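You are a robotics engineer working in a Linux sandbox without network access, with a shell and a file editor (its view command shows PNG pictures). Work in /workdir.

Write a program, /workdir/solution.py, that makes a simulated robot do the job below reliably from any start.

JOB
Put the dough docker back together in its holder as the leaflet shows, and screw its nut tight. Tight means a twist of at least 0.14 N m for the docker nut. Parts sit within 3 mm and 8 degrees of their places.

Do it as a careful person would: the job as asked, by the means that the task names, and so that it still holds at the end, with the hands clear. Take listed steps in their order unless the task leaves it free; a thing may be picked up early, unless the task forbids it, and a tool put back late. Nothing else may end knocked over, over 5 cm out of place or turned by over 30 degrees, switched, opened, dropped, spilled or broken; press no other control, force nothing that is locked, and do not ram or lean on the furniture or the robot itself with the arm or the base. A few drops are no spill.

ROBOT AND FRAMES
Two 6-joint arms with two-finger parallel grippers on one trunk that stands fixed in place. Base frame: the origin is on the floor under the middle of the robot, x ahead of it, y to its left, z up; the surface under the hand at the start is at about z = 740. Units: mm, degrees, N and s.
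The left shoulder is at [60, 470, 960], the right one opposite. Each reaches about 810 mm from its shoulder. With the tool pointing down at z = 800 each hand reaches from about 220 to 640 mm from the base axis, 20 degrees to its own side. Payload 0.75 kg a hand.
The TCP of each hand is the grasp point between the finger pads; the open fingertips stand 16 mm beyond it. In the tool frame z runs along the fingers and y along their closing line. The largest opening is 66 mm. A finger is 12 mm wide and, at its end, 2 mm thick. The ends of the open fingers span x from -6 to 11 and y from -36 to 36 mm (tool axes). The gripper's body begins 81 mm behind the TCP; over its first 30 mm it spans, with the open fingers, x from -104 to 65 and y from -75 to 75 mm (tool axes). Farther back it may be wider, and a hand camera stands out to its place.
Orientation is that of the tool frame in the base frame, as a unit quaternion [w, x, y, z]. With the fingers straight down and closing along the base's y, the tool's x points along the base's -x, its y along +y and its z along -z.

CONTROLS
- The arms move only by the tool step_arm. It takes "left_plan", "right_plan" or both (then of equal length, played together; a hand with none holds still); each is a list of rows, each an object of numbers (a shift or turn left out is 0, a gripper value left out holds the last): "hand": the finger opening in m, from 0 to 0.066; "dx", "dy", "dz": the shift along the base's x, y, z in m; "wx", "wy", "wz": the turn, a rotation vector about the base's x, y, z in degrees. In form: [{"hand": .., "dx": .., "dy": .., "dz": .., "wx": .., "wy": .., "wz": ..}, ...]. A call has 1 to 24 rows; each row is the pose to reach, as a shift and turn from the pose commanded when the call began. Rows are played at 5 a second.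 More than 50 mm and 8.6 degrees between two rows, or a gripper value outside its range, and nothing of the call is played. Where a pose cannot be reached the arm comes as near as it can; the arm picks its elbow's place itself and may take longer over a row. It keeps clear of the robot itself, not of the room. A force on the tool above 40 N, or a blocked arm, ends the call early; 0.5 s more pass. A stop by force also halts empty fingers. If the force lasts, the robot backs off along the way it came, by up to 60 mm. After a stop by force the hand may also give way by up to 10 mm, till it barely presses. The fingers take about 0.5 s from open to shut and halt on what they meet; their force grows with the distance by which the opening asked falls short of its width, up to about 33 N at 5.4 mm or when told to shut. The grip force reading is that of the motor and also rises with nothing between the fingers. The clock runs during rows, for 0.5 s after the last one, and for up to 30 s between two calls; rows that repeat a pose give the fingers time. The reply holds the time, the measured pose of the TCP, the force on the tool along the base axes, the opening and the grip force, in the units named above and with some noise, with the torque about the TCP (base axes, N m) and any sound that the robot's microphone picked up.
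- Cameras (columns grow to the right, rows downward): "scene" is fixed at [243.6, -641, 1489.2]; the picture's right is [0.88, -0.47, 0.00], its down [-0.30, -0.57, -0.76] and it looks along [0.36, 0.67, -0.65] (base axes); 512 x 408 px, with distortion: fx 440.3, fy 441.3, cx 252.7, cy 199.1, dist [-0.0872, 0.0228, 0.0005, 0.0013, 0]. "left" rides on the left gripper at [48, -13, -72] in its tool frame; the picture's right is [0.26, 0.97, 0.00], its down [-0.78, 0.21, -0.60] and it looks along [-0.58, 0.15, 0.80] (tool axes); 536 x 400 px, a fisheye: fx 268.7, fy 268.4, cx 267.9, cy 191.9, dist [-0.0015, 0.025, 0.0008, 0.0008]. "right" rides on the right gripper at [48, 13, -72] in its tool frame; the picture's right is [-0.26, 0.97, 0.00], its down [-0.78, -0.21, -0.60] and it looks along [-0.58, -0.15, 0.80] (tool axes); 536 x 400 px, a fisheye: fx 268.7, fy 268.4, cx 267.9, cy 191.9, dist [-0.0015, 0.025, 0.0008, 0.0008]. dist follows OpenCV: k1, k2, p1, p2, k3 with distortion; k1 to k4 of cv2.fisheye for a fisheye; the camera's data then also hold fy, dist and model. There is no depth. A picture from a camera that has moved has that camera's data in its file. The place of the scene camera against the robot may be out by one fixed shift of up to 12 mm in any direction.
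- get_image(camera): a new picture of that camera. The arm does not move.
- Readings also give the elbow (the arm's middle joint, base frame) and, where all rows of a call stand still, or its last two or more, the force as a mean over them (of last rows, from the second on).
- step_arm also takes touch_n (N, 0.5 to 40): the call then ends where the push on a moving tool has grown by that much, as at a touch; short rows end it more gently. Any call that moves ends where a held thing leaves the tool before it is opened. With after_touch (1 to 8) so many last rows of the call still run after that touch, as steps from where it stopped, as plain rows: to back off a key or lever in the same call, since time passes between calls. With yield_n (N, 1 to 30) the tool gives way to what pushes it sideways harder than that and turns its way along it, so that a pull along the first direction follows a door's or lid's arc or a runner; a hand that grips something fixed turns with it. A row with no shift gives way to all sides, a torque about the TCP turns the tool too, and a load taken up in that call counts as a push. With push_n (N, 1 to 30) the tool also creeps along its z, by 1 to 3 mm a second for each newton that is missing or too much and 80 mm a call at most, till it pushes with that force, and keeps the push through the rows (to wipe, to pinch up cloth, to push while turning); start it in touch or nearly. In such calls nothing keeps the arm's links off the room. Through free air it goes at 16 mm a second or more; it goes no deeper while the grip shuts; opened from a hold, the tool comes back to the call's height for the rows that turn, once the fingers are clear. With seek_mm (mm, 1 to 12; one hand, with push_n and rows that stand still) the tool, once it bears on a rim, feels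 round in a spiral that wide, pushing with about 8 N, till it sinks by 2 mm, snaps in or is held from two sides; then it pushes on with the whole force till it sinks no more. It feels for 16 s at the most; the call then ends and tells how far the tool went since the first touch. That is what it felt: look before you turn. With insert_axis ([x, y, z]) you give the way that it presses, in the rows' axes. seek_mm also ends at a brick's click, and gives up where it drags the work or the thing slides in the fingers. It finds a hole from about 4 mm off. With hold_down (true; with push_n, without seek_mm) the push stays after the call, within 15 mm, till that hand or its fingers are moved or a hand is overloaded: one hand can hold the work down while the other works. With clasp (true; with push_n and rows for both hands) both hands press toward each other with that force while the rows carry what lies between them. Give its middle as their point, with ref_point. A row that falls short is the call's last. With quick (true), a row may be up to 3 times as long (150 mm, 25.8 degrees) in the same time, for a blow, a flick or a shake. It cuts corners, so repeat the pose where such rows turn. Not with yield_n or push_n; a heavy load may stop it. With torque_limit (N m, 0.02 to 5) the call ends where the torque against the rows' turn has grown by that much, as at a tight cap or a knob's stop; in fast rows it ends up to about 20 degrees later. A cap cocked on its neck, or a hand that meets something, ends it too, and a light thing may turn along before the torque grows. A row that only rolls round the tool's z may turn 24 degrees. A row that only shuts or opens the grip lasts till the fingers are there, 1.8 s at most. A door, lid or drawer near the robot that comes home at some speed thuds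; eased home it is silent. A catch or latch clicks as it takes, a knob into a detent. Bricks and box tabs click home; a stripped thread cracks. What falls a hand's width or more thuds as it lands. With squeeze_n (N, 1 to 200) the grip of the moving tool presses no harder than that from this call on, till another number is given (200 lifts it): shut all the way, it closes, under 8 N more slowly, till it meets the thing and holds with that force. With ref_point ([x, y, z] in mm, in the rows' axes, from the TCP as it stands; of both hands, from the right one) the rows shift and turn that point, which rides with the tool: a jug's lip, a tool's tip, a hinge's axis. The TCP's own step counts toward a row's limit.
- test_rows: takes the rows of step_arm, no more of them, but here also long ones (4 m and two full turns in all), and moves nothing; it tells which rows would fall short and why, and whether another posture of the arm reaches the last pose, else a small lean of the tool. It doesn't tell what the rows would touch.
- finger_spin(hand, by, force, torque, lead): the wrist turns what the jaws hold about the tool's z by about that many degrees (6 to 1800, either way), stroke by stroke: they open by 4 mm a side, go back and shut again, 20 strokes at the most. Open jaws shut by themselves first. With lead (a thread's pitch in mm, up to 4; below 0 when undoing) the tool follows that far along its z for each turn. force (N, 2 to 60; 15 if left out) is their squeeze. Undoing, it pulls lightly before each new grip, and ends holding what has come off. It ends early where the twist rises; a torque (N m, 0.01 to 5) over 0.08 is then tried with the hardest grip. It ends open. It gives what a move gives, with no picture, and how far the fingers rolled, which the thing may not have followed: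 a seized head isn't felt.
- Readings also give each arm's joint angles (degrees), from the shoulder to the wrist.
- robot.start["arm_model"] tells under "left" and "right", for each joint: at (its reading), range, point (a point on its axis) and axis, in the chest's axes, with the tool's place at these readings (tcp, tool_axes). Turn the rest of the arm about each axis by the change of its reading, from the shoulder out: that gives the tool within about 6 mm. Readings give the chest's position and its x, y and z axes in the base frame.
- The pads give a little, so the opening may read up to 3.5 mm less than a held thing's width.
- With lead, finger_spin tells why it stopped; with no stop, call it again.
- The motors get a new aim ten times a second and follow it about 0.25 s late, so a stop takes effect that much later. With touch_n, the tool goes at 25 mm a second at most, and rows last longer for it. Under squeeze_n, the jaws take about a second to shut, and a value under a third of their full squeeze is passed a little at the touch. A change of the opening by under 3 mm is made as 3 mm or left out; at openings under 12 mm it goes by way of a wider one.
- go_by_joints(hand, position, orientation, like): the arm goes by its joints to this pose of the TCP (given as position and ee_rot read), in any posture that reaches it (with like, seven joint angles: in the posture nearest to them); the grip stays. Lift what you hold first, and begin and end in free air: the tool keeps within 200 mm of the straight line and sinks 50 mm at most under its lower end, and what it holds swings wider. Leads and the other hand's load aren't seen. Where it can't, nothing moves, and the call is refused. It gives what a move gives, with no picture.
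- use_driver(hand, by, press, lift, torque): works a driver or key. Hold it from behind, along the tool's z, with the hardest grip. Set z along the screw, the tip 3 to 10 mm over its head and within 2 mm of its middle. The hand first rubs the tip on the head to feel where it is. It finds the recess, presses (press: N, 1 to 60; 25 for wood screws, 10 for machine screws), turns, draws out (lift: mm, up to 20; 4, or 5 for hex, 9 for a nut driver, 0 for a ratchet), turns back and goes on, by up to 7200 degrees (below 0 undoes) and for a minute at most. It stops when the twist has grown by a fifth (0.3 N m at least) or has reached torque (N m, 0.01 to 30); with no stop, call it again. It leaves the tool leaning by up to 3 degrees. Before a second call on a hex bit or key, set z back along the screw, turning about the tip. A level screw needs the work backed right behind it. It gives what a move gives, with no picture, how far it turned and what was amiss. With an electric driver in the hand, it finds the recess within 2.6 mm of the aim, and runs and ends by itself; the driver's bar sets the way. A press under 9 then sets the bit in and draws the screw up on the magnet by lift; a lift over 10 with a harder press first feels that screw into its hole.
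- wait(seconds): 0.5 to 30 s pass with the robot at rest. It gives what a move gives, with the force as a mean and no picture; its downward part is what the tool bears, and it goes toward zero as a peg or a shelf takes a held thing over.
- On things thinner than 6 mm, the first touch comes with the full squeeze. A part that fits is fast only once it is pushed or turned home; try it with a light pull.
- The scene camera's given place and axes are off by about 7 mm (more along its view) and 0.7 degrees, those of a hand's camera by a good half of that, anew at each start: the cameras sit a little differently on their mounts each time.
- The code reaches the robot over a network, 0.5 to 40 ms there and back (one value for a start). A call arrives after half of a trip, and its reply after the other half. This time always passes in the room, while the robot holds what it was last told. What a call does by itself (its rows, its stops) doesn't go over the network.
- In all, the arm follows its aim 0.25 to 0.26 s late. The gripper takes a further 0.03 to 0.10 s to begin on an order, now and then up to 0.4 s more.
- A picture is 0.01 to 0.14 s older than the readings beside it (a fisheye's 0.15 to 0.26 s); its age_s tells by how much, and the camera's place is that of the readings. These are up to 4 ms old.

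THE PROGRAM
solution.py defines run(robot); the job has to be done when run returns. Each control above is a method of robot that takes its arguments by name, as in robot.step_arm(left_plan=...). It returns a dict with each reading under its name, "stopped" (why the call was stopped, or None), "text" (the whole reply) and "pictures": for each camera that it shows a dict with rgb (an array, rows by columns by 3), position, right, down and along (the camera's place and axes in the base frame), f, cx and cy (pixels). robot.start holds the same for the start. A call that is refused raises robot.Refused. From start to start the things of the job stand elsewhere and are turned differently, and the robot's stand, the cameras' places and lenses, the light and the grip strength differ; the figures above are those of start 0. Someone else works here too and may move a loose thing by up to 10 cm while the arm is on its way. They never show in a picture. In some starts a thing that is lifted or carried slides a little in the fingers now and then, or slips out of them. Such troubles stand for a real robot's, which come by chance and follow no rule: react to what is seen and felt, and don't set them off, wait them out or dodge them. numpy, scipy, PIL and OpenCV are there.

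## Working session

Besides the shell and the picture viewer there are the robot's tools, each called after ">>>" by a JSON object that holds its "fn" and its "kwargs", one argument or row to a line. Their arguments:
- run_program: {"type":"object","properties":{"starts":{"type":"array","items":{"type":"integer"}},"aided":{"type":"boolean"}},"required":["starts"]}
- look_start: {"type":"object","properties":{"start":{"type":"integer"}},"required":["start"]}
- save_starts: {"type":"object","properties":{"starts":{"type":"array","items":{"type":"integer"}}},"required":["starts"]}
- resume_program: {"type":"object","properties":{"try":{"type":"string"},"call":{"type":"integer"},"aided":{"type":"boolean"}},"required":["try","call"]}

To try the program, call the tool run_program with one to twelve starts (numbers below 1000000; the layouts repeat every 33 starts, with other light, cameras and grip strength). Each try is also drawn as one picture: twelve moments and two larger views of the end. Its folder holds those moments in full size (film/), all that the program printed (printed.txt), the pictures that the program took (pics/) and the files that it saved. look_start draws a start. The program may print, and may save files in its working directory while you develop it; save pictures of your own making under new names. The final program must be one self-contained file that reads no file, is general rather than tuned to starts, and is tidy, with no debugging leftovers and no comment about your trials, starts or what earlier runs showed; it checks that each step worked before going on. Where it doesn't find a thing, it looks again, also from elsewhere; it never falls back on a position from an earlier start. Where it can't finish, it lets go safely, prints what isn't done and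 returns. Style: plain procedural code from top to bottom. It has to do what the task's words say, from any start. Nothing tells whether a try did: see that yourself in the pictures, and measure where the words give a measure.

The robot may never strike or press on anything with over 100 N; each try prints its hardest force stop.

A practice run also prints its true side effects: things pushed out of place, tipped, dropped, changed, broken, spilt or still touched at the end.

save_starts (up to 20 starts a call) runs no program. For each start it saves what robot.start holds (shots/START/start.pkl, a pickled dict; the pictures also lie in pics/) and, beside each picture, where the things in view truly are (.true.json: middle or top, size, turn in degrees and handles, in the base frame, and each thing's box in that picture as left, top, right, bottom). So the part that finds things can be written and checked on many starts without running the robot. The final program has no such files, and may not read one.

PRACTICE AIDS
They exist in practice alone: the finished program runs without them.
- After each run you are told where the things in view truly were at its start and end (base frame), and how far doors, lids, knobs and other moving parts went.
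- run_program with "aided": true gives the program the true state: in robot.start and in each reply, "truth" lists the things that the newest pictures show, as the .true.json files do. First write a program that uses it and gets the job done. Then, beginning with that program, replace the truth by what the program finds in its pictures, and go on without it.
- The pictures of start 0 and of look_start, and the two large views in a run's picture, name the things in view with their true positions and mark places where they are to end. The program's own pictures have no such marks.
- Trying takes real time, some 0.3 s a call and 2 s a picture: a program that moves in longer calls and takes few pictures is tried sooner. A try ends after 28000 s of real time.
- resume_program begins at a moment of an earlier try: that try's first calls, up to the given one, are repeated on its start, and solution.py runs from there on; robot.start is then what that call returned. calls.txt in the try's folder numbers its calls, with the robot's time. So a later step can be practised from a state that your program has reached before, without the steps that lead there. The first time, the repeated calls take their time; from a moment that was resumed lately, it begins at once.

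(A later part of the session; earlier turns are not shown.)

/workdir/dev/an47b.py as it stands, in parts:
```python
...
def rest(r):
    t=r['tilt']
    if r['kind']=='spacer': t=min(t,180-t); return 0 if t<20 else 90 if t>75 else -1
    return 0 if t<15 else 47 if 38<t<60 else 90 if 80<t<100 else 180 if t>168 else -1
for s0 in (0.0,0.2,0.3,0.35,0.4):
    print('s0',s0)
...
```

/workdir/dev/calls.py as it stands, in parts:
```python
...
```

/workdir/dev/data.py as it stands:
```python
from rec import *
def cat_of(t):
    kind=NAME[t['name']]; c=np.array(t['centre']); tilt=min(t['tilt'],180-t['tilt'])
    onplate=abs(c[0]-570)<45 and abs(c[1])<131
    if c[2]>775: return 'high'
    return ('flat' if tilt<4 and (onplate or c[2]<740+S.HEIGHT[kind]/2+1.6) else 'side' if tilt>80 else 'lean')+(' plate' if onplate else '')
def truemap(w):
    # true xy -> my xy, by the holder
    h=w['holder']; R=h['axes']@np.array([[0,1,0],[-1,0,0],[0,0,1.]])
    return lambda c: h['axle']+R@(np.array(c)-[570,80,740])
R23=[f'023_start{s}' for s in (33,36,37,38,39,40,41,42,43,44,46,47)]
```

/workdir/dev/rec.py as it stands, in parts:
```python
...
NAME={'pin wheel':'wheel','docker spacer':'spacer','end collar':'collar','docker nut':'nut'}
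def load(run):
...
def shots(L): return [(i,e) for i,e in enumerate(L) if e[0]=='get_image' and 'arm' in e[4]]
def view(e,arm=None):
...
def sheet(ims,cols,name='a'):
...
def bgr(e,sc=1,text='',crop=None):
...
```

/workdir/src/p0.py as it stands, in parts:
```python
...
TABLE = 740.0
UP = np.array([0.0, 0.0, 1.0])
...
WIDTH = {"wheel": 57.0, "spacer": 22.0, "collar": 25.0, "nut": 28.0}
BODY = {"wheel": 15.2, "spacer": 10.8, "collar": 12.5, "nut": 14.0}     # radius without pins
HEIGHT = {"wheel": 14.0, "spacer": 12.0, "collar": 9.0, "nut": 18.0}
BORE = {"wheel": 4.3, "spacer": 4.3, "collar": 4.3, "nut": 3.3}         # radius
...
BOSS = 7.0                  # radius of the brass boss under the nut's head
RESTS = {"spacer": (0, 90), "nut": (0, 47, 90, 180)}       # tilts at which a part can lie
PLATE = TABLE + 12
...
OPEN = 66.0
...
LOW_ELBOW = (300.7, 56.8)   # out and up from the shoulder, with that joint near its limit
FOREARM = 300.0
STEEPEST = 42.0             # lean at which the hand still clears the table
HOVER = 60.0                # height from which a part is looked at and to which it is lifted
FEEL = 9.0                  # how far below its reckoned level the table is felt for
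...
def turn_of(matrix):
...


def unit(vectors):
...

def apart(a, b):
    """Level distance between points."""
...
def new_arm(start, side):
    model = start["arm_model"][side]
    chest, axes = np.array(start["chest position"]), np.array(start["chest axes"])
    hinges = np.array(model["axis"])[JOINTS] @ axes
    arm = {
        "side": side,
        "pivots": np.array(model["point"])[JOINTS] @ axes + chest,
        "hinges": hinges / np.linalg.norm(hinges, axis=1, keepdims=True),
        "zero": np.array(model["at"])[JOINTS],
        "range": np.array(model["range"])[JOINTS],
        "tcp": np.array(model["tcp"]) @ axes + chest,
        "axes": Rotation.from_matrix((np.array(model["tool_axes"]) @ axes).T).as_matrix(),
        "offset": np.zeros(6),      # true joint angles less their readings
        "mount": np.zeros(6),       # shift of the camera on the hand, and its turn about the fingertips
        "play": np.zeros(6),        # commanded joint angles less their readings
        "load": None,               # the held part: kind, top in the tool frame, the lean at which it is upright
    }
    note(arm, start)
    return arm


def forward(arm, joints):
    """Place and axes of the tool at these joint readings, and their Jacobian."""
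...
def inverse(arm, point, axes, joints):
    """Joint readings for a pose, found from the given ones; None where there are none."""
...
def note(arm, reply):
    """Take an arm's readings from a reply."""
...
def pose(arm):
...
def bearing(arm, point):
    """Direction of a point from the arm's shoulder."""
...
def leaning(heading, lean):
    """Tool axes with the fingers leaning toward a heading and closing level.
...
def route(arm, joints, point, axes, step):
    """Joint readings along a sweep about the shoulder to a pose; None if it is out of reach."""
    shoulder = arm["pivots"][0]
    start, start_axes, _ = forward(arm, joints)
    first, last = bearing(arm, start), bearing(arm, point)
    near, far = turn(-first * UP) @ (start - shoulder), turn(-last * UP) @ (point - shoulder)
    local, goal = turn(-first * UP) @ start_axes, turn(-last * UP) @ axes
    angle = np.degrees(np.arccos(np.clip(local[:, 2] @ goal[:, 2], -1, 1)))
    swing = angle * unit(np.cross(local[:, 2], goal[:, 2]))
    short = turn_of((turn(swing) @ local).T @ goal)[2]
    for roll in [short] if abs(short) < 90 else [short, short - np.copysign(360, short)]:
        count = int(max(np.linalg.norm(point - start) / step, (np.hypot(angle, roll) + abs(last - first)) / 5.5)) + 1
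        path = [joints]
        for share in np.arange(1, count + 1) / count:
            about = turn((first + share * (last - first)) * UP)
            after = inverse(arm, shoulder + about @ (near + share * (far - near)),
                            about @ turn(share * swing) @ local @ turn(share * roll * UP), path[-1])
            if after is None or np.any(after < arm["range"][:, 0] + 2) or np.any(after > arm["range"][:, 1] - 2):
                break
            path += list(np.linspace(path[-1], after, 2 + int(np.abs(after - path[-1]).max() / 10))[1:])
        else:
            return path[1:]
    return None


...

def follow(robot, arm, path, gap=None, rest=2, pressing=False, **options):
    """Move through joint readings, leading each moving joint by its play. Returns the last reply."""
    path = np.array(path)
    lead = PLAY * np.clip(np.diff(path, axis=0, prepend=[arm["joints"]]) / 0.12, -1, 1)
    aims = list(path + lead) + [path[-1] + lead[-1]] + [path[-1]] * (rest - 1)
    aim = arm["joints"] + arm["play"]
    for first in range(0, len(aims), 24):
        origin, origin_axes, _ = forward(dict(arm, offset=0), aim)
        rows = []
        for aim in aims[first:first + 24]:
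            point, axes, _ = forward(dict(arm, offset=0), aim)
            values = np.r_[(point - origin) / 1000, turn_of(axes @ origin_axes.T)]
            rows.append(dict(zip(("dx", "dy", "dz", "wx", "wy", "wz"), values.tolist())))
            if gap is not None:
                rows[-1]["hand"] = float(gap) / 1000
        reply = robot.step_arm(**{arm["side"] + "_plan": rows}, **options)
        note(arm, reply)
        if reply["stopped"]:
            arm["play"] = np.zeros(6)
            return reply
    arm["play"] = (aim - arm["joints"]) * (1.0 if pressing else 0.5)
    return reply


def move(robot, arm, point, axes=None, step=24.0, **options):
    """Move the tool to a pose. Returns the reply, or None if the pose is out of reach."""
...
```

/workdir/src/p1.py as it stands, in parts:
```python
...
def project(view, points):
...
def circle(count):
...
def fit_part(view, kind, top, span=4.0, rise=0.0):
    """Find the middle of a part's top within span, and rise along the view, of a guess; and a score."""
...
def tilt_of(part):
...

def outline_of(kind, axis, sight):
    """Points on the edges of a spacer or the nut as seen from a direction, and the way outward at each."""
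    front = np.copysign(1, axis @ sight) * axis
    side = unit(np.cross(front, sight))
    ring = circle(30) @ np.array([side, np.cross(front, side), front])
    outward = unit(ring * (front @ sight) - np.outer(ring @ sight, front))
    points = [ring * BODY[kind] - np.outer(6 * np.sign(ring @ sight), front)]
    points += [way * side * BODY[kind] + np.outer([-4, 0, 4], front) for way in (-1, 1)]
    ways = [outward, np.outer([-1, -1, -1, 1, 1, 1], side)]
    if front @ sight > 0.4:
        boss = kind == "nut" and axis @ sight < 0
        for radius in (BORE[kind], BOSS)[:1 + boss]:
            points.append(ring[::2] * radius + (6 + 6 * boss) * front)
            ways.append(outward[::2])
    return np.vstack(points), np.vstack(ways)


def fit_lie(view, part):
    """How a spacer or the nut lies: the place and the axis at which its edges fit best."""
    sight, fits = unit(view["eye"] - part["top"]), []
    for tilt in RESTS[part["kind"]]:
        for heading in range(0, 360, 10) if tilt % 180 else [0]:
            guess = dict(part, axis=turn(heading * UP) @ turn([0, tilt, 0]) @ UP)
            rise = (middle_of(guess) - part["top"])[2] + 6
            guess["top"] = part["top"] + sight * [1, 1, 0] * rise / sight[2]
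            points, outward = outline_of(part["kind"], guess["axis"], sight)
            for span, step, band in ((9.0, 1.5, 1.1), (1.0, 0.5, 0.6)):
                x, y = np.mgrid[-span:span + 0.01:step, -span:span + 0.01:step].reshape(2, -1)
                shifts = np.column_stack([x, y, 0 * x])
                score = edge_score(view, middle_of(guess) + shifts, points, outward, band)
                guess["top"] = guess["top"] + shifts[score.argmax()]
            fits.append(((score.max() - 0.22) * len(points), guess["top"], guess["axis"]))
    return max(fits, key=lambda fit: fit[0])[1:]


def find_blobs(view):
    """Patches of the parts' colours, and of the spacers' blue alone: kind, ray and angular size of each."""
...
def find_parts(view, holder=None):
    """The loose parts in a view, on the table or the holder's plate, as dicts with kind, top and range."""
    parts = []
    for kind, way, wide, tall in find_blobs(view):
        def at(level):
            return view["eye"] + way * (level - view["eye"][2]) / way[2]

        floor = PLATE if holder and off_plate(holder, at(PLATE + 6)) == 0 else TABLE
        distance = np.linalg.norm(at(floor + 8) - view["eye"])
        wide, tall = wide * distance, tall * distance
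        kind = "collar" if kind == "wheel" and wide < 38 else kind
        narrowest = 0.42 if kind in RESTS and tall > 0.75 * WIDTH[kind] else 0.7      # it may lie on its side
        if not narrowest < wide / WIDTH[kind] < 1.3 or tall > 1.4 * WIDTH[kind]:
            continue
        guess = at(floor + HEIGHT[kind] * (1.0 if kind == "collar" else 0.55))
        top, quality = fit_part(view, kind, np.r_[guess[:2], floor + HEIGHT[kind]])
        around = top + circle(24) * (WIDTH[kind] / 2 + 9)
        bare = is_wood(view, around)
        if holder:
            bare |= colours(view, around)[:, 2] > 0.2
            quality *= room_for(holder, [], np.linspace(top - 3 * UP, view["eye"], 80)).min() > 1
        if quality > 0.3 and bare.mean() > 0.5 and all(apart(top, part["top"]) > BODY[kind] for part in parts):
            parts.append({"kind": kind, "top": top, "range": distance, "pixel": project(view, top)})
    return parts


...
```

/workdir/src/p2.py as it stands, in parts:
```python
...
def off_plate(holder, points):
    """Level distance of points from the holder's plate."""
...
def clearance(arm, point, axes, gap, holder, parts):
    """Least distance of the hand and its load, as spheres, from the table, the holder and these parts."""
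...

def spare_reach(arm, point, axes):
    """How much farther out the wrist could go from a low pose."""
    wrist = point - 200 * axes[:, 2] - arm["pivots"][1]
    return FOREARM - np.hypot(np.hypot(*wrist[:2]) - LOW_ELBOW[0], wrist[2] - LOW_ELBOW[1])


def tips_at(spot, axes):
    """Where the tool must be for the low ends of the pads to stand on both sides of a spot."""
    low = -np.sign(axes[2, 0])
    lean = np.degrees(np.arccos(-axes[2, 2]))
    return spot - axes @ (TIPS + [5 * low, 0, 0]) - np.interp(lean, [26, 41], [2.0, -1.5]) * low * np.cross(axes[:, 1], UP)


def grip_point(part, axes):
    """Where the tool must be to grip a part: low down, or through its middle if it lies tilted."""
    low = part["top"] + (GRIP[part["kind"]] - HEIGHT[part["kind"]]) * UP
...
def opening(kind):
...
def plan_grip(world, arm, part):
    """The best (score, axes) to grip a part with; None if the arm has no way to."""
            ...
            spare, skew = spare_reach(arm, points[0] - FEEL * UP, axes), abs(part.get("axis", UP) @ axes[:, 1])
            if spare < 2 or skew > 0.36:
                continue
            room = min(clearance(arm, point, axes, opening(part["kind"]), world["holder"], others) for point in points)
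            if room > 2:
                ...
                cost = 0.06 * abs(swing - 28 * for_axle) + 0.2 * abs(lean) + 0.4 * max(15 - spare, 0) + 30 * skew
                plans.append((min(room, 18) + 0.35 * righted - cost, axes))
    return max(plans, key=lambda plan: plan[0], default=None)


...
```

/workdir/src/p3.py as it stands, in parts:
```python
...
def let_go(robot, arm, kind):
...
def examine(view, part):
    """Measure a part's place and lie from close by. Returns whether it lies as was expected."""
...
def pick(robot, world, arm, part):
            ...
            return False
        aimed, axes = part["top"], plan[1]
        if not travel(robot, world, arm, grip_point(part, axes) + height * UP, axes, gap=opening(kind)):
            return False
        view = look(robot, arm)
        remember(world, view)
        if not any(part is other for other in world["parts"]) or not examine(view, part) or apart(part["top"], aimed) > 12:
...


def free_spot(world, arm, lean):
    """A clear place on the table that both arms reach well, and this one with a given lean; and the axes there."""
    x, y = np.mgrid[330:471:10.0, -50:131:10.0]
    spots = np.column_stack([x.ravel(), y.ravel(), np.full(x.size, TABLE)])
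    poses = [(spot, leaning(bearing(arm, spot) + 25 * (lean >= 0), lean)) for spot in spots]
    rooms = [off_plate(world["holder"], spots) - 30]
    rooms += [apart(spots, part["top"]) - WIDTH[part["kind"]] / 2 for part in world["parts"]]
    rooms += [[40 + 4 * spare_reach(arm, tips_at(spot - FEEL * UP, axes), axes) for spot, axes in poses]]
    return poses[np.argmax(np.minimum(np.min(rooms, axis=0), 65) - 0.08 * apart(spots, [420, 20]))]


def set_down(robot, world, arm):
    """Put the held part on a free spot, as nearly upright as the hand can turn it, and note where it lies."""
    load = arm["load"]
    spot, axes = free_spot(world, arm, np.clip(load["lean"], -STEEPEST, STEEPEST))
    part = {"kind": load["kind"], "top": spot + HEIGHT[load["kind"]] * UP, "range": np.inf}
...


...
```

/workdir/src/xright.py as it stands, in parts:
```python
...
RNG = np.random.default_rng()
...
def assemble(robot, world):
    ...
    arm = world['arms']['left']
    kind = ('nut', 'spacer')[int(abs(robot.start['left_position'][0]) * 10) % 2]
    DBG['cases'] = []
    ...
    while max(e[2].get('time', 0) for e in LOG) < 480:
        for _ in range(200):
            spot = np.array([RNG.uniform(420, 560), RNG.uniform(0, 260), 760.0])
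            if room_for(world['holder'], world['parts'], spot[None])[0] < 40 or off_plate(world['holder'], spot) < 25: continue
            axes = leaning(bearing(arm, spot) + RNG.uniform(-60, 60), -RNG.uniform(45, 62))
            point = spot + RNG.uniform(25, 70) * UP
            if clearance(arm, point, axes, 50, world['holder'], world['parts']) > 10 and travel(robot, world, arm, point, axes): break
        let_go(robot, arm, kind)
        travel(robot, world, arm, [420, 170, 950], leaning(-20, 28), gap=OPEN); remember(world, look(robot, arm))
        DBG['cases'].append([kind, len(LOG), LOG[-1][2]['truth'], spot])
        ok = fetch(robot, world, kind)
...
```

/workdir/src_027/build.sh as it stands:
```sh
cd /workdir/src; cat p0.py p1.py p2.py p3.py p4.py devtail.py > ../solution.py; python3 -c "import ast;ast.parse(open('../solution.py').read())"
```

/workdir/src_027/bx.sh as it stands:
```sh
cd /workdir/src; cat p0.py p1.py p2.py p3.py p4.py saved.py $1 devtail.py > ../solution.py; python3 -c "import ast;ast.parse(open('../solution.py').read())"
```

View /workdir/pics/a.png

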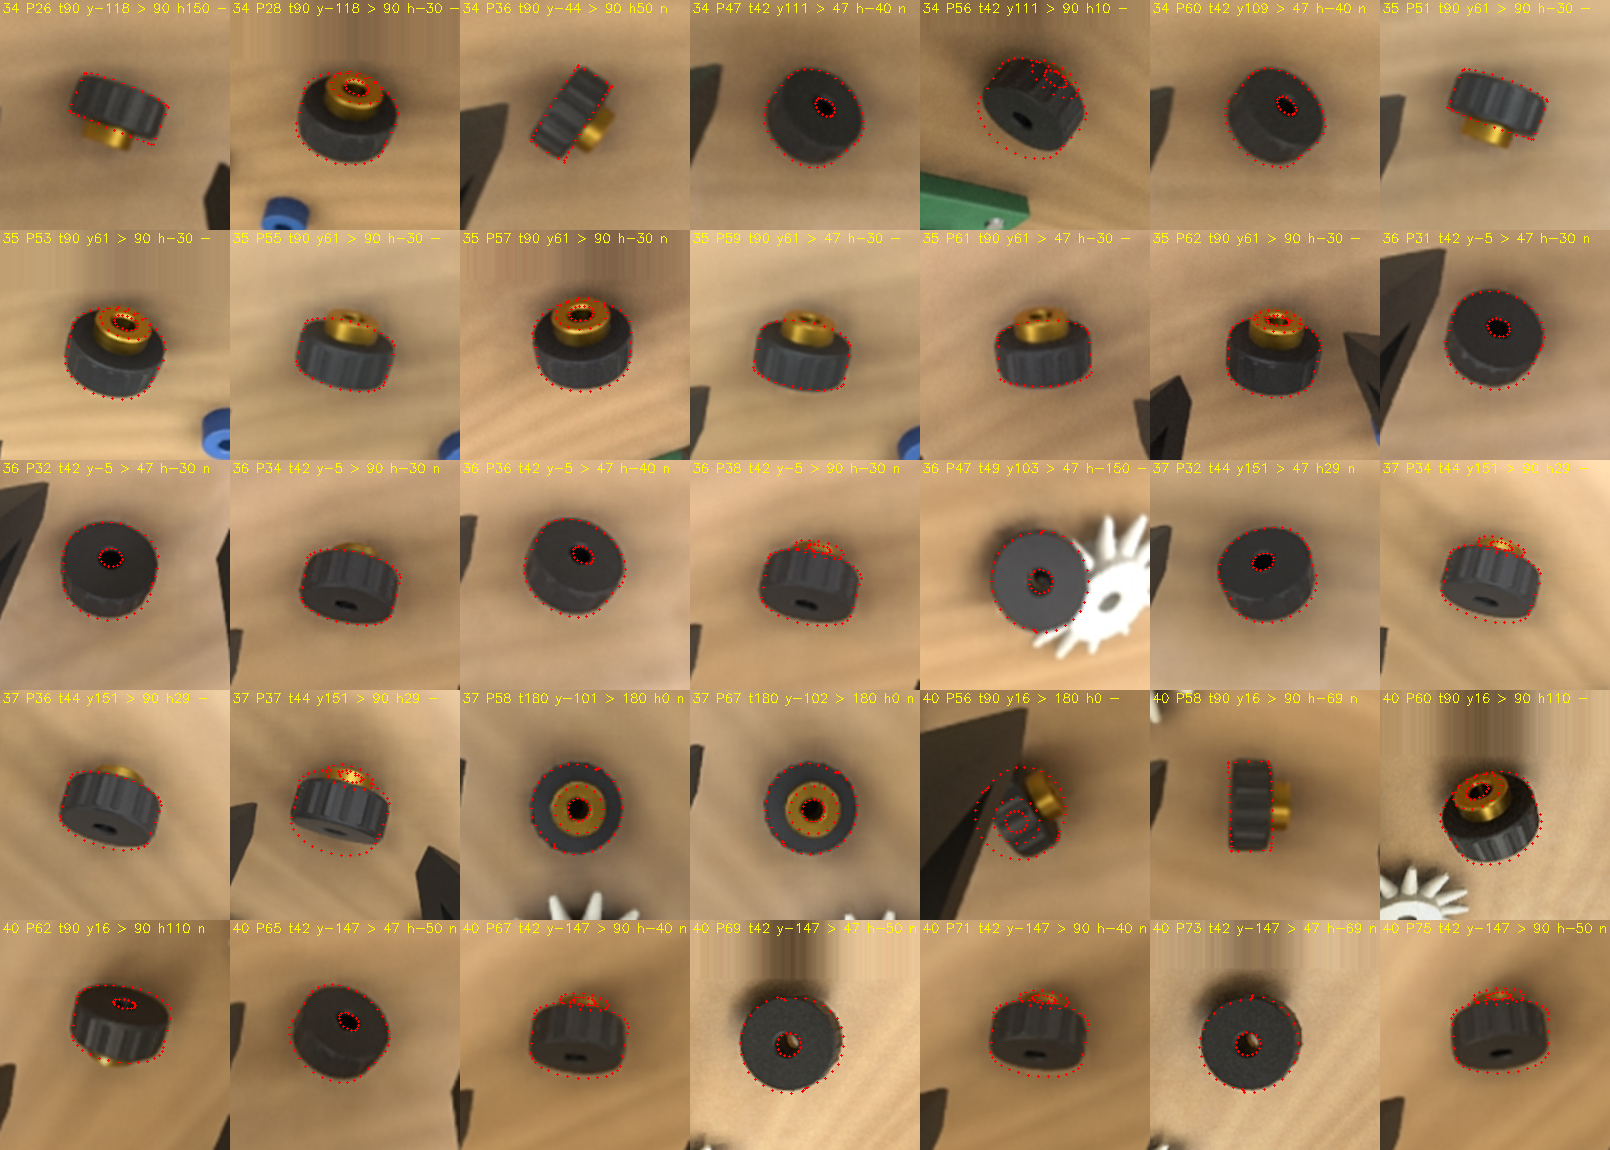

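```bash
cd /workdir && python3 - <<'E'
def between(f,a,b,new):
    s=open('src/'+f).read(); i=s.index(a); j=s.index(b,i); open('src/'+f,'w').write(s[:i]+new+s[j:])
def sub(f,a,b,n=1):
    s=open('src/'+f).read(); assert s.count(a)>=1,(f,a); assert n==0 or s.count(a)==n,(f,a,s.count(a)); open('src/'+f,'w').write(s.replace(a,b))
between('p1.py','def outline_of','def fit_lie','''def outline_of(kind, axis, sight):
    """Points on those edges of a spacer or the nut that show from a direction, and the way across each."""
    side = unit(np.cross(axis, sight))
    solids = [(BODY[kind], -6, 6), (BOSS, -12, -6)][:1 + (kind == "nut")]
    edges = [(way * radius * side + level * axis, axis)
             for radius, low, high in solids for way in (-1, 1) for level in np.arange(low + 1.5, high, 3)]
    for radius, *ends in solids + [(BORE[kind], solids[-1][1], 6)]:
        ring = circle(int(8 + 1.6 * radius)) @ np.array([side, np.cross(axis, side), axis])
        edges += [(spoke * radius + level * axis, np.cross(axis, spoke)) for spoke in ring for level in ends]
    points, along = np.moveaxis(np.array(edges), 1, 0)
    probes = points[:, None] + np.arange(1, 32)[:, None] * sight
    level, off = probes @ axis, np.linalg.norm(np.cross(probes, axis), axis=-1)
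    hidden = np.any([(off < radius - 0.2) & (level > low) & (level < high) for radius, low, high in solids], axis=(0, 2))
    return points[~hidden], unit(np.cross(along[~hidden], sight))


''')
sub('p0.py','(0, 47, 90, 180)','(0, 44, 90, 180)')
sub('p1.py','(score.max() - 0.22) * len(points)','(score.max() - S0) * len(points)')
sub('p1.py','def fit_lie','S0 = 0.22\ndef fit_lie')
sub('p1.py','    return max(fits, key=lambda fit: fit[0])[1:]','    global FITS; FITS = fits\n    return max(fits, key=lambda fit: fit[0])[1:]')
sub('p1.py','''guess["top"], guess["axis"]))''','''guess["top"], guess["axis"], score.max(), len(points)))''')
sub('p1.py','fit[0])[1:]','fit[0])[1:3]')
E
sh src/build.sh
cat > dev/an47.py <<'E'
from data import *
from multiprocessing import Pool
import time
def one(run):
    st,L,D=load(run); m=truemap(D['world']); out=[]
    for k,(i,e) in enumerate(shots(L)):
        if 'look<look<pick' not in e[3]: continue
        v=view(e); tip=v['tool']+v['tool_axes']@S.TIPS
        for t in e[2]['truth']:
            kind=NAME.get(t['name'])
            if kind not in('spacer','nut') or t['centre'][2]>775: continue
            c=m(t['centre'])
            flat=t['tilt']<4 or (kind=='spacer' and t['tilt']>176)
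            if S.apart(c,tip)>22: continue
            fl=752 if 'plate' in cat_of(t) else 740
            top,_=S.fit_part(v,kind,np.r_[c[:2],fl+S.HEIGHT[kind]],span=12)
            t0=time.time(); S.fit_lie(v,{'kind':kind,'top':top}); t0=time.time()-t0
            F=[(f[3],f[4],round(S.tilt_of({'axis':f[2]})),round(np.degrees(np.arctan2(f[2][1],f[2][0]))),f[1],f[2]) for f in S.FITS]
            cpx=S.project(v,top-4*S.UP); h=int(32*268/np.linalg.norm(top-v['eye']))
            im=cv2.getRectSubPix(v['rgb'][:,:,::-1].copy(),(2*h,2*h),tuple(cpx.tolist())); 
            vv={k:x for k,x in v.items() if k not in('rgb','light','blue','green')}
            out.append(dict(run=run,k=k,side=e[4]['arm']['side'],kind=kind,tilt=t['tilt'],z=t['centre'][2],F=F,top=top,im=im,cpx=cpx,h=h,view=vv,dt=t0,flat=flat,yaw=t['yaw']))
    return out
if __name__=='__main__':
    import os
    runs=[r for r in sorted(os.listdir('runs')) if r[:3] in('023','025','027','028')]
    with Pool(2) as p: R=sum(p.map(one,runs,1),[])
    pickle.dump(R,open('/tmp/an47.pkl','wb')); print(len(R),np.mean([r['dt'] for r in R]))
E
sed -i 's/47 if 38/44 if 38/; s/for s0 in (0.0,0.2,0.3,0.35,0.4)/for s0 in (0.1,0.15,0.2,0.25,0.3)/; s/^s0=0.3/s0=0.22/' dev/an47b.py
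python3 dev/an47.py && python3 dev/an47b.py
```

```text
696 0.2550200933012469
s0 0.1
   spacer [((0, 0), 403), ((0, 90), 5), ((90, 90), 9)]
   nut [((0, 0), 173), ((0, 180), 1), ((44, 44), 22), ((44, 180), 3), ((90, 90), 50), ((180, 180), 28)]
s0 0.15
   spacer [((0, 0), 403), ((0, 90), 5), ((90, 90), 9)]
   nut [((0, 0), 173), ((0, 180), 1), ((44, 44), 23), ((44, 180), 2), ((90, 90), 50), ((180, 180), 28)]
s0 0.2
   spacer [((0, 0), 403), ((0, 90), 5), ((90, 90), 9)]
   nut [((0, 0), 174), ((44, 44), 24), ((44, 180), 1), ((90, 90), 50), ((180, 180), 28)]
s0 0.25
   spacer [((0, 0), 403), ((0, 90), 5), ((90, 90), 9)]
   nut [((0, 0), 174), ((44, 44), 25), ((90, 90), 50), ((180, 180), 28)]
s0 0.3
   spacer [((0, 0), 403), ((0, 90), 5), ((90, 90), 9)]
   nut [((0, 0), 174), ((44, 44), 25), ((90, 90), 50), ((180, 180), 28)]
mean
   spacer [((0, 0), 403), ((0, 90), 5), ((90, 90), 9)]
   nut [((0, 0), 174), ((44, 44), 25), ((90, 90), 50), ((180, 180), 28)]
spacer left 287 [-15.8 -14.1 -13.2  -6.3   2.7]
spacer right 116 [-13.4 -11.5  -9.7  -8.3  -7.4]
[ 9.3 12.8 16.5 17.4 17.5 17.5 17.6 18.2 18.4]
nut left 100 [-13.2  -8.6  -6.5  -4.2  -2.3]
nut right 74 [-8.8 -7.1 -6.  -4.8 -4.5]
[ 0.5  0.7  1.8  1.8  2.6  2.7  6.2  6.3  6.4  8.8 10.  10.3 10.5 10.9 11.3 11.3 11.7 12.1 12.1 12.3 12.3 12.3 12.3 13.2 13.5 13.7 14.1 14.3 14.6 14.7 15.  15.  15.2 15.2 16.3 16.8 16.9 17.3 17.3 17.5 17.7 17.7 18.
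 18.1 18.2 18.3 19.3 19.5 19.7 19.7 19.9 19.9 20.  20.  20.2 20.4 20.5 20.5 20.5 20.6 20.7 20.7 21.  21.3 21.3 21.4 21.4 21.4 21.6 21.8 21.9 22.  22.8 22.8 22.8 23.2 23.7 24.  24.1 24.3 24.4 24.5 24.6 24.7 25.1 25.1
 25.2 25.5 26.4 26.5 26.5 26.6 27.  27.  27.3 28.  28.2 28.6 28.7 28.8 29.9 30.5 31. ]
```

```bash
cd /workdir && cat > dev/an51.py <<'E'
from data import *
run,k=sys.argv[1],int(sys.argv[2])
st,L,D=load(run); w=D['world']; e=shots(L)[k][1]; arm=dict(e[4]['arm']); v=view(e)
w=dict(w,parts=[p for p in w['parts'] if p['kind']!='nut']); m=truemap(w)
t=[t for t in e[2]['truth'] if 'nut' in t['name']][0]; part=dict(kind='nut',top=np.r_[m(t['centre'])[:2],758]); S.examine(v,part); w['parts'].append(part)
plan=S.plan_grip(w,arm,part); print(part,plan)
axes=plan[1]; point=S.grip_point(part,axes)+60*S.UP
start,start_axes=S.pose(arm); shoulder=arm['pivots'][0]; print(arm['joints'],start,point)
def raised(spot, level, radius):
    return np.r_[shoulder[:2] + (spot - shoulder)[:2] * min(1, radius / S.apart(spot, shoulder)), max(spot[2], level)]
ways = [[]] + [[(raised(start, level, radius), start_axes), (raised(point, level, radius), axes)][keep] for level in (830, 900, 985) for radius in (700, 600, 520) for keep in (slice(0, 1), slice(1, 2), slice(0, 2))]
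for way in ways:
    path=[arm['joints']]
    for n,goal in enumerate(way+[(point,axes)]):
        leg=S.route(arm,path[-1],*goal,step=22)
        if leg is None: print('x%d/%d'%(n,len(way)),end=' '); break
        path+=leg
    else: print('%.0f'%min(S.clearance(arm,*S.forward(arm,j)[:2],50,w['holder'],w['parts']) for j in path),end=' ')
E
python3 dev/an51.py 028_start34 47; echo; python3 dev/an51.py 028_start37 58
```

```text
{'kind': 'nut', 'top': array([470.1,  85.8, 758. ]), 'axis': array([ 0.5, -0.4,  0.7])} (np.float64(26.071383273944477), array([[-0.7,  0.7,  0.1],
       [ 0.7,  0.7, -0.1],
       [-0.2,  0. , -1. ]]))
[ 49.3  38.4  84.3 156.3 -40.   49.4] [464.7  87.2 814.8] [471.5  84.5 817.9]
x0/0 x1/1 x0/1 x1/2 x1/1 x0/1 x1/2 x1/1 x0/1 x1/2 x1/1 x0/1 x1/2 x1/1 x0/1 x1/2 x1/1 x0/1 x1/2 x1/1 x0/1 x1/2 x1/1 x0/1 x1/2 x1/1 x0/1 x1/2 
{'kind': 'nut', 'top': array([494.8, 201.5, 758. ]), 'axis': array([ 0.,  0., -1.])} (np.float64(30.0), array([[-0.8, -0.6,  0.1],
       [-0.6,  0.8,  0.1],
       [-0.2,  0. , -1. ]]))
[ 43.   36.2  88.3 146.4 -53.2  93.4] [486.  200.5 816.8] [495.1 201.7 817.9]
37 43 41 45 43 41 45 43 41 45 45 45 45 45 45 45 45 45 45 45 45 45 45 45 45 45 45 45 
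```

```bash
cd /workdir && python3 dev/calls.py 028_start37 208 223 | cut -c1-150; python3 - <<'E'
import sys; sys.path.insert(0,'dev')
from rec import *
import os
for run in sorted(os.listdir('runs')):
    if run[:3] not in('027','028'): continue
    st,L,D=load(run); J={s:np.array([e[2][s+'_joint angles'] for e in L if s+'_joint angles' in e[2]]) for s in('left','right')}
    print(run,{s:(j[:,5].min(),np.abs(j[:,4]).max()) for s,j in J.items()})
R=pickle.load(open('/tmp/an47.pkl','rb'))
for r in R:
    if r['kind']=='spacer':
        f=max(r['F'],key=lambda f:(f[0]-.26)*f[1])
        if f[2] and not 70<r['tilt']<110: print(r['run'],r['k'],r['tilt'],r['z'],f[:4],r['F'][0][:2])
E
```

```text
208 travel<pick<fetch<assemble l 12 371.1 [482.9, 196.2, 820.0] F [-1.1, 0.9, -1.8] T [-0.06, -0.05, -0.08] 48.3 0.2 
209 PIC [58] look<look<pick<fetch<assemble
210 move<fetch<assemble l 3 372.5 [482.5, 196.8, 823.1] F [0.9, -1.2, -0.5] T [0.08, 0.02, 0.02] 66.0 0.0 
211 PIC [59] look<look<fetch<assemble
212 move<fetch<assemble l 3 373.9 [481.9, 196.9, 823.0] F [0.0, 0.9, -0.7] T [-0.02, -0.02, -0.02] 66.0 0.1 
213 PIC [60] look<look<fetch<assemble
214 move<fetch<assemble l 3 375.2 [481.9, 196.8, 823.2] F [-0.3, 0.5, -0.7] T [-0.03, -0.05, -0.02] 66.0 0.0 
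215 PIC [61] look<look<fetch<assemble
216 move<fetch<assemble l 3 376.6 [482.0, 196.7, 823.4] F [1.2, -0.2, -1.6] T [-0.02, 0.05, 0.01] 66.0 0.0 
217 PIC [62] look<look<fetch<assemble
218 move<fetch<assemble l 3 377.9 [482.0, 196.6, 823.5] F [0.39, -0.59, -0.5] T [0.0, 0.04, -0.02] 66.0 0.0 
219 PIC [63] look<look<fetch<assemble
220 move<fetch<assemble l 3 379.3 [482.0, 196.4, 823.7] F [0.63, -0.38, -0.25] T [-0.01, -0.04, 0.02] 66.0 0.1 
221 PIC [64] look<look<fetch<assemble
222 travel<drag<fetch<assemble l 13 386.8 [480.8, 194.4, 804.2] F [2.2, -1.5, -2.2] T [0.09, 0.07, 0.07] 47.9 0.0 
027_start33 {'left': (np.float64(18.7), np.float64(57.8)), 'right': (np.float64(21.7), np.float64(19.9))}
027_start34 {'left': (np.float64(18.5), np.float64(76.2)), 'right': (np.float64(-6.4), np.float64(64.7))}
027_start35 {'left': (np.float64(12.8), np.float64(78.9)), 'right': (np.float64(9.4), np.float64(86.9))}
027_start36 {'left': (np.float64(18.5), np.float64(79.3)), 'right': (np.float64(30.9), np.float64(12.6))}
027_start38 {'left': (np.float64(14.8), np.float64(70.6)), 'right': (np.float64(4.0), np.float64(10.9))}
027_start40 {'left': (np.float64(17.5), np.float64(51.3)), 'right': (np.float64(3.1), np.float64(27.7))}
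027_start42 {'left': (np.float64(7.7), np.float64(94.1)), 'right': (np.float64(20.8), np.float64(10.2))}
027_start43 {'left': (np.float64(12.0), np.float64(73.6)), 'right': (np.float64(28.2), np.float64(16.5))}
027_start45 {'left': (np.float64(13.6), np.float64(107.3)), 'right': (np.float64(22.6), np.float64(39.7))}
027_start46 {'left': (np.float64(12.2), np.float64(92.1)), 'right': (np.float64(20.1), np.float64(37.5))}
027_start47 {'left': (np.float64(17.3), np.float64(58.9)), 'right': (np.float64(28.2), np.float64(9.3))}
027_start48 {'left': (np.float64(14.6), np.float64(79.9)), 'right': (np.float64(4.4), np.float64(63.6))}
028_start33 {'left': (np.float64(1.3), np.float64(108.7)), 'right': (np.float64(29.9), np.float64(7.4))}
028_start34 {'left': (np.float64(-48.0), np.float64(175.7)), 'right': (np.float64(5.0), np.float64(28.5))}
028_start35 {'left': (np.float64(-6.0), np.float64(98.3)), 'right': (np.float64(30.8), np.float64(42.2))}
028_start36 {'left': (np.float64(-3.7), np.float64(78.1)), 'right': (np.float64(30.5), np.float64(15.7))}
028_start37 {'left': (np.float64(-54.7), np.float64(162.2)), 'right': (np.float64(1.4), np.float64(15.2))}
028_start38 {'left': (np.float64(1.9), np.float64(44.6)), 'right': (np.float64(24.1), np.float64(6.5))}
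028_start39 {'left': (np.float64(5.6), np.float64(129.2)), 'right': (np.float64(31.1), np.float64(6.2))}
028_start40 {'left': (np.float64(3.3), np.float64(114.3)), 'right': (np.float64(30.0), np.float64(47.9))}
023_start43 78 10 757.0 (np.float64(0.551844336871427), 61, 90, -70) (np.float64(0.5501428765610261), 61)
023_start43 87 10 757.0 (np.float64(0.5378571460582492), 61, 90, -30) (np.float64(0.5321632824654956), 61)
023_start43 92 12 758.0 (np.float64(0.5611185870185418), 61, 90, 90) (np.float64(0.5276102022567588), 62)
023_start43 93 0 746.0 (np.float64(0.5185363737394847), 61, 90, 170) (np.float64(0.4747379303975146), 61)
023_start43 93 12 758.0 (np.float64(0.5193699114229667), 61, 90, 170) (np.float64(0.5120424923019183), 61)
```

```bash
cd /workdir && python3 - <<'E'
def between(f,a,b,new):
    s=open('src/'+f).read(); i=s.index(a); j=s.index(b,i); open('src/'+f,'w').write(s[:i]+new+s[j:])
def sub(f,a,b,n=1):
    s=open('src/'+f).read(); assert s.count(a)>=1,(f,a); assert n==0 or s.count(a)==n,(f,a,s.count(a)); open('src/'+f,'w').write(s.replace(a,b))
sub('p1.py','(score.max() - S0) * len(points)','(score.max() - 0.28) * len(points)')
sub('p1.py','S0 = 0.22\n','')
sub('p1.py','    global FITS; FITS = fits\n','')
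sub('p1.py',', score.max(), len(points)))','))')
sub('p1.py','fit[0])[1:3]','fit[0])[1:]')
sub('p1.py','if quality > 0.3 and','if quality > (0.15 if kind in RESTS else 0.3) and')
sub('p0.py','''    note(arm, start)
    return arm''','''    arm["range"][4, 0] = 1.0        # the wrist stays bent one way
    note(arm, start)
    return arm''')
sub('p0.py','''            path += list(np.linspace(path[-1], after, 2 + int(np.abs(after - path[-1]).max() / 10))[1:])
''','''            path.append(after)
''')
sub('p0.py','''def follow(robot''','''def in_rows(arm, aims):
    """The aims after the first, with more between them where a step is too long for one row."""
    poses, rows = [forward(arm, aim) for aim in aims], []
    for aim, after, (point, axes, _), (next_point, next_axes, _) in zip(aims, aims[1:], poses, poses[1:]):
        size = max(np.linalg.norm(next_point - point) / 44, np.linalg.norm(turn_of(next_axes @ axes.T)) / 7.5,
                   np.abs(after - aim).max() / 10)
        rows += list(np.linspace(aim, after, 2 + int(size * (1 if size < 1 else 2)))[1:])
    return rows


def follow(robot''')
sub('p0.py','''    aims = list(path + lead) + [path[-1] + lead[-1]] + [path[-1]] * (rest - 1)
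    aim = arm["joints"] + arm["play"]
''','''    aim = arm["joints"] + arm["play"]
    aims = in_rows(arm, [aim, *(path + lead), path[-1] + lead[-1], path[-1]])
''')
sub('p0.py','gap=None, rest=2, pressing','gap=None, pressing')
sub('p0.py','''FOREARM = 300.0
''','''UPPER_ARM, FOREARM, HAND = 306.0, 300.0, 200.0
''')
between('p2.py','def spare_reach','def tips_at','''def spare_reach(arm, point, axes):
    """How much farther out the wrist could go from a low pose."""
    wrist = point - HAND * axes[:, 2] - arm["pivots"][1]
    return FOREARM - np.hypot(np.hypot(*wrist[:2]) - LOW_ELBOW[0], wrist[2] - LOW_ELBOW[1])


def wrist_bend(arm, point, axes):
    """How far the fingers point below the forearm's line at a pose within reach."""
    wrist = point - HAND * axes[:, 2] - arm["pivots"][1]
    span, outward = np.linalg.norm(wrist), unit(wrist * [1, 1, 0])
    forearm = np.arcsin(wrist[2] / span) - np.arccos((span ** 2 + FOREARM ** 2 - UPPER_ARM ** 2) / (2 * span * FOREARM))
    return np.degrees(forearm - np.arctan2(axes[2, 2], axes[:, 2] @ outward))


''')
sub('p2.py','''            if spare < 2 or skew > 0.36:
''','''            if spare < 2 or skew > 0.36 or (not for_axle and wrist_bend(arm, points[0], axes) < 8):
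''')
sub('p2.py','''                plans.append((min(room, 18) + 0.35 * righted - cost, axes))''','''                cost += 3 * sum(np.abs(axes - tried).max() < 0.12 for tried in part.get("grips", []))
                plans.append((min(room, 18) + 0.5 * righted - cost, axes))''')
sub('p3.py','''        aimed, axes = part["top"], plan[1]
''','''        aimed, axes = part["top"], plan[1]
''')
between('p3.py','def free_spot','def set_down','''def free_spot(world, arm, lean):
    """A clear place on the table that both arms reach well, and this one with a given lean; and the axes there."""
    x, y = np.mgrid[330:471:10.0, -50:131:10.0]
    choices = []
    for spot in np.column_stack([x.ravel(), y.ravel(), np.full(x.size, TABLE)]):
        axes = leaning(bearing(arm, spot) + (25 if arm["side"] == "left" else -25), lean)
        point = tips_at(spot, axes)
        room = min(65, off_plate(world["holder"], spot) - 30, 40 + 4 * spare_reach(arm, point - FEEL * UP, axes),
                   40 + 4 * clearance(arm, point, axes, OPEN, world["holder"], world["parts"]),
                   *(apart(spot, part["top"]) - WIDTH[part["kind"]] / 2 for part in world["parts"]))
        choices.append((room - 0.08 * apart(spot, [420, 20]), spot, axes))
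    return max(choices, key=lambda choice: choice[0])[1:]


''')
E
grep -n "rest=" src/p*.py | grep -v _old | grep -v _v; python3 - <<'E'
import sys; sys.path.insert(0,'/workdir/dev')
import os; os.system('cd /workdir; sh src/build.sh')
from rec import *
st,L,D=load('027_start38'); arm=S.new_arm(st,'right'); print(np.linalg.norm(np.diff(arm['pivots'],axis=0),axis=1),np.linalg.norm(arm['tcp']-arm['pivots'][4]))
for d in(420,500,580):
  for lean in(-10,-30,-41):
    p=np.r_[arm['pivots'][0,:2]+d*np.array([.7,.714]),750]; A=S.leaning(S.bearing(arm,p),lean); j=S.inverse(arm,p,A,np.array([40,30,90,0,40,0.])); print(d,lean,j,S.wrist_bend(arm,p,A).round(1))
E
```

```text
[ 48.1 305.8 200.  100.  104.8] 199.83035305099492
420 -10 [ 45.6  30.9 112.2  -0.   26.9  -0. ] 26.9
420 -30 [ 45.6  28.3 127.    0.   -5.3  -0.1] -5.4
420 -41 [ 45.6  30.4 133.   -0.  -24.4  -0. ] -24.5
500 -10 [45.6 41.1 90.8 -0.  38.2 -0. ] 38.1
500 -30 [ 45.6  36.2 108.1  -0.    5.7  -0.1] 5.6
500 -41 [ 45.6  36.6 115.1  -0.  -12.7  -0. ] -12.8
580 -10 [45.6 54.6 62.8 -0.  52.6 -0. ] 52.5
580 -30 [45.6 46.2 86.  -0.  17.9 -0.1] 17.8
580 -41 [45.6 45.1 94.5  0.6 -0.6 -0.7] -0.7
```

```bash
cd /workdir && python3 - <<'E'
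def sub(f,a,b,n=1):
    s=open('src/'+f).read(); assert s.count(a)>=1,(f,a); assert n==0 or s.count(a)==n,(f,a,s.count(a)); open('src/'+f,'w').write(s.replace(a,b))
sub('p2.py','for tried in part.get("grips", []))','for tried in part.get("failed", []))')
sub('p3.py','''axes, gap=opening(kind)):
            return False
''','''axes, gap=opening(kind)):
            part.setdefault("failed", []).append(axes)
            return False
''')
sub('p3.py','''    else:
        let_go(robot, arm, kind)
    move(robot, arm, point + 45''','''    else:
        part.setdefault("failed", []).append(axes)
        let_go(robot, arm, kind)
    move(robot, arm, point + 45''')
sub('xright.py','''            axes = leaning(bearing(arm, spot) + RNG.uniform(-60, 60), -RNG.uniform(45, 62))
            point = spot + RNG.uniform(25, 70) * UP
''','''            axes = leaning(bearing(arm, spot) + RNG.uniform(-95, 95), -RNG.uniform(45, 58))
            point = spot + (RNG.uniform(25, 70) if kind == 'nut' else RNG.uniform(10, 16)) * UP
''')
sub('xright.py','''> 10 and travel''','''> 5 and route(arm, arm['joints'], point + 40 * UP, axes, 40) and travel''')
sub('xright.py','range(200)','range(2000)')
sub('xright.py','''[int(abs(robot.start['left_position'][0]) * 10) % 2]''','''[int(RNG.random() < 0.4)]''')
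E
sh src/bx.sh xright.py; python3 dev/an38.py $(ls runs | grep -E "^02[157]" | grep -v 027_start45) | grep "^FP" | head -20; cat dev/surv.py; python3 dev/an39.py
```

```text
FP 021_start0 P71 nut [422.  21. 758.] d315 r116
FP 021_start10 P29 nut [568. 144. 758.] d428 r211
FP 021_start10 P30 nut [557. 146. 758.] d427 r178
FP 021_start12 P13 collar [ 637. -108.  749.] d27 r348
FP 021_start12 P13 nut [ 584. -307.  758.] d41 r476
FP 021_start12 P16 wheel [686. 323. 754.] d34 r404
FP 021_start12 P16 collar [636.  25. 749.] d157 r339
FP 021_start12 P16 wheel [414. 204. 754.] d19 r291
FP 021_start12 P16 spacer [ 507. -335.  752.] d99 r534
FP 021_start12 P16 spacer [437. -37. 752.] d31 r321
FP 021_start12 P21 wheel [711. 158. 754.] d35 r369
FP 021_start12 P21 wheel [675. 322. 754.] d24 r397
FP 021_start12 P21 spacer [ 498. -311.  752.] d74 r512
FP 021_start12 P21 spacer [432. -37. 752.] d29 r316
FP 021_start12 P36 wheel [704. 321. 754.] d53 r416
FP 021_start12 P42 spacer [ 490. -272.  752.] d34 r478
FP 021_start12 P48 spacer [ 508. -340.  752.] d104 r534
FP 021_start2 P26 nut [557. 141. 758.] d435 r198
FP 021_start4 P49 nut [578. 142. 758.] d421 r208
FP 021_start5 P71 nut [421.  22. 758.] d312 r117
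from rec import *
import os
def survey(run):
    f=f'/tmp/surv_{run}.pkl'
    st,L,D=load(run)
    sh=[e for i,e in shots(L) if 'get_bearings' in e[3]][:13]
    if os.path.exists(f): arms=pickle.load(open(f,'rb'))
    else:
        arms={s:S.new_arm(st,s) for s in('left','right')}
        views=[view(e,arms[e[4]['arm']['side']]) for e in sh]
        for side,arm in arms.items(): S.fit_mount(arm,[v for v in views if v['side']==side])
        S.fit_offsets(arms,[S.posed(arms[v['side']],v) for v in views]); pickle.dump(arms,open(f,'wb'))
    return arms,[view(e,arms[e[4]['arm']['side']]) for e in sh]
RUNS=[f'021_start{s}' for s in (0,1,2,4,5,6,7,8,9,10,11,12)]+[f'022_start{s}' for s in (33,36,37,38,39,40,41,42,43,44,46,47)]
021_start1 collar [ 665.6 -148.5  749. ] best -0.7 drag ([0.41, 0.49, -0.77], [0.49, 0.59, 0.64], array([-0.9, -0.5,  0. ])) 2.0s
021_start1 spacer [ 678.9 -104.8  752. ] best -99.0 drag None 0.0s
021_start2 collar [ 684.7 -121.3  749. ] best -99.0 drag ([0.59, 0.48, -0.64], [-0.3, 0.87, 0.38], array([-0.5, -0.9,  0. ])) 0.9s
021_start8 collar [ 645.  -140.6  749. ] best -99.0 drag ([0.29, 0.57, -0.77], [0.18, 0.75, 0.63], array([-0., -1.,  0.])) 2.1s
021_start12 collar [ 647.7 -128.1  749. ] best -99.0 drag ([0.36, 0.53, -0.77], [0.93, -0.31, 0.22], array([ 0.5, -0.9,  0. ])) 1.8s
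022_start40 collar [ 713.2 -194.3  749. ] best -99.0 drag ([0.64, 0.3, -0.71], [0.64, 0.3, 0.71], array([-0.9, -0.5,  0. ])) 1.2s
022_start41 collar [ 641.2 -139.2  749. ] best -99.0 drag ([0.29, 0.49, -0.82], [-0.07, 0.86, 0.5], array([-0., -1.,  0.])) 2.1s
```

```bash
cd /workdir && cat > dev/an52.py <<'E'
from data import *
ims=[]
for run,k in [('021_start0',71),('021_start10',29),('021_start10',30),('021_start2',26),('021_start4',49),('021_start5',71),('028_start34',26),('028_start35',53),('028_start37',34),('028_start35',55)]:
    st,L,D=load(run); e=shots(L)[k][1]; v=view(e); w=D['world']; im=bgr(e,0.75,run[-7:]+' '+e[3][10:30])
    for kind,way,wide,tall in S.find_blobs(v):
        if kind!='nut': continue
        g=v['eye']+way*(750-v['eye'][2])/way[2]; r=np.linalg.norm(g-v['eye'])
        if not 8<wide*r<45: continue
        top,q=S.fit_part(v,'nut',np.r_[g[:2],758]); px=S.project(v,g)*.75
        cv2.putText(im,'%.0fx%.0f q%.2f'%(wide*r,tall*r,q),(int(px[0])+12,int(px[1])),0,.45,(0,0,255),1)
    ims.append(im)
sheet(ims,4)
E
python3 dev/an52.py
```

```text
(no output)
```

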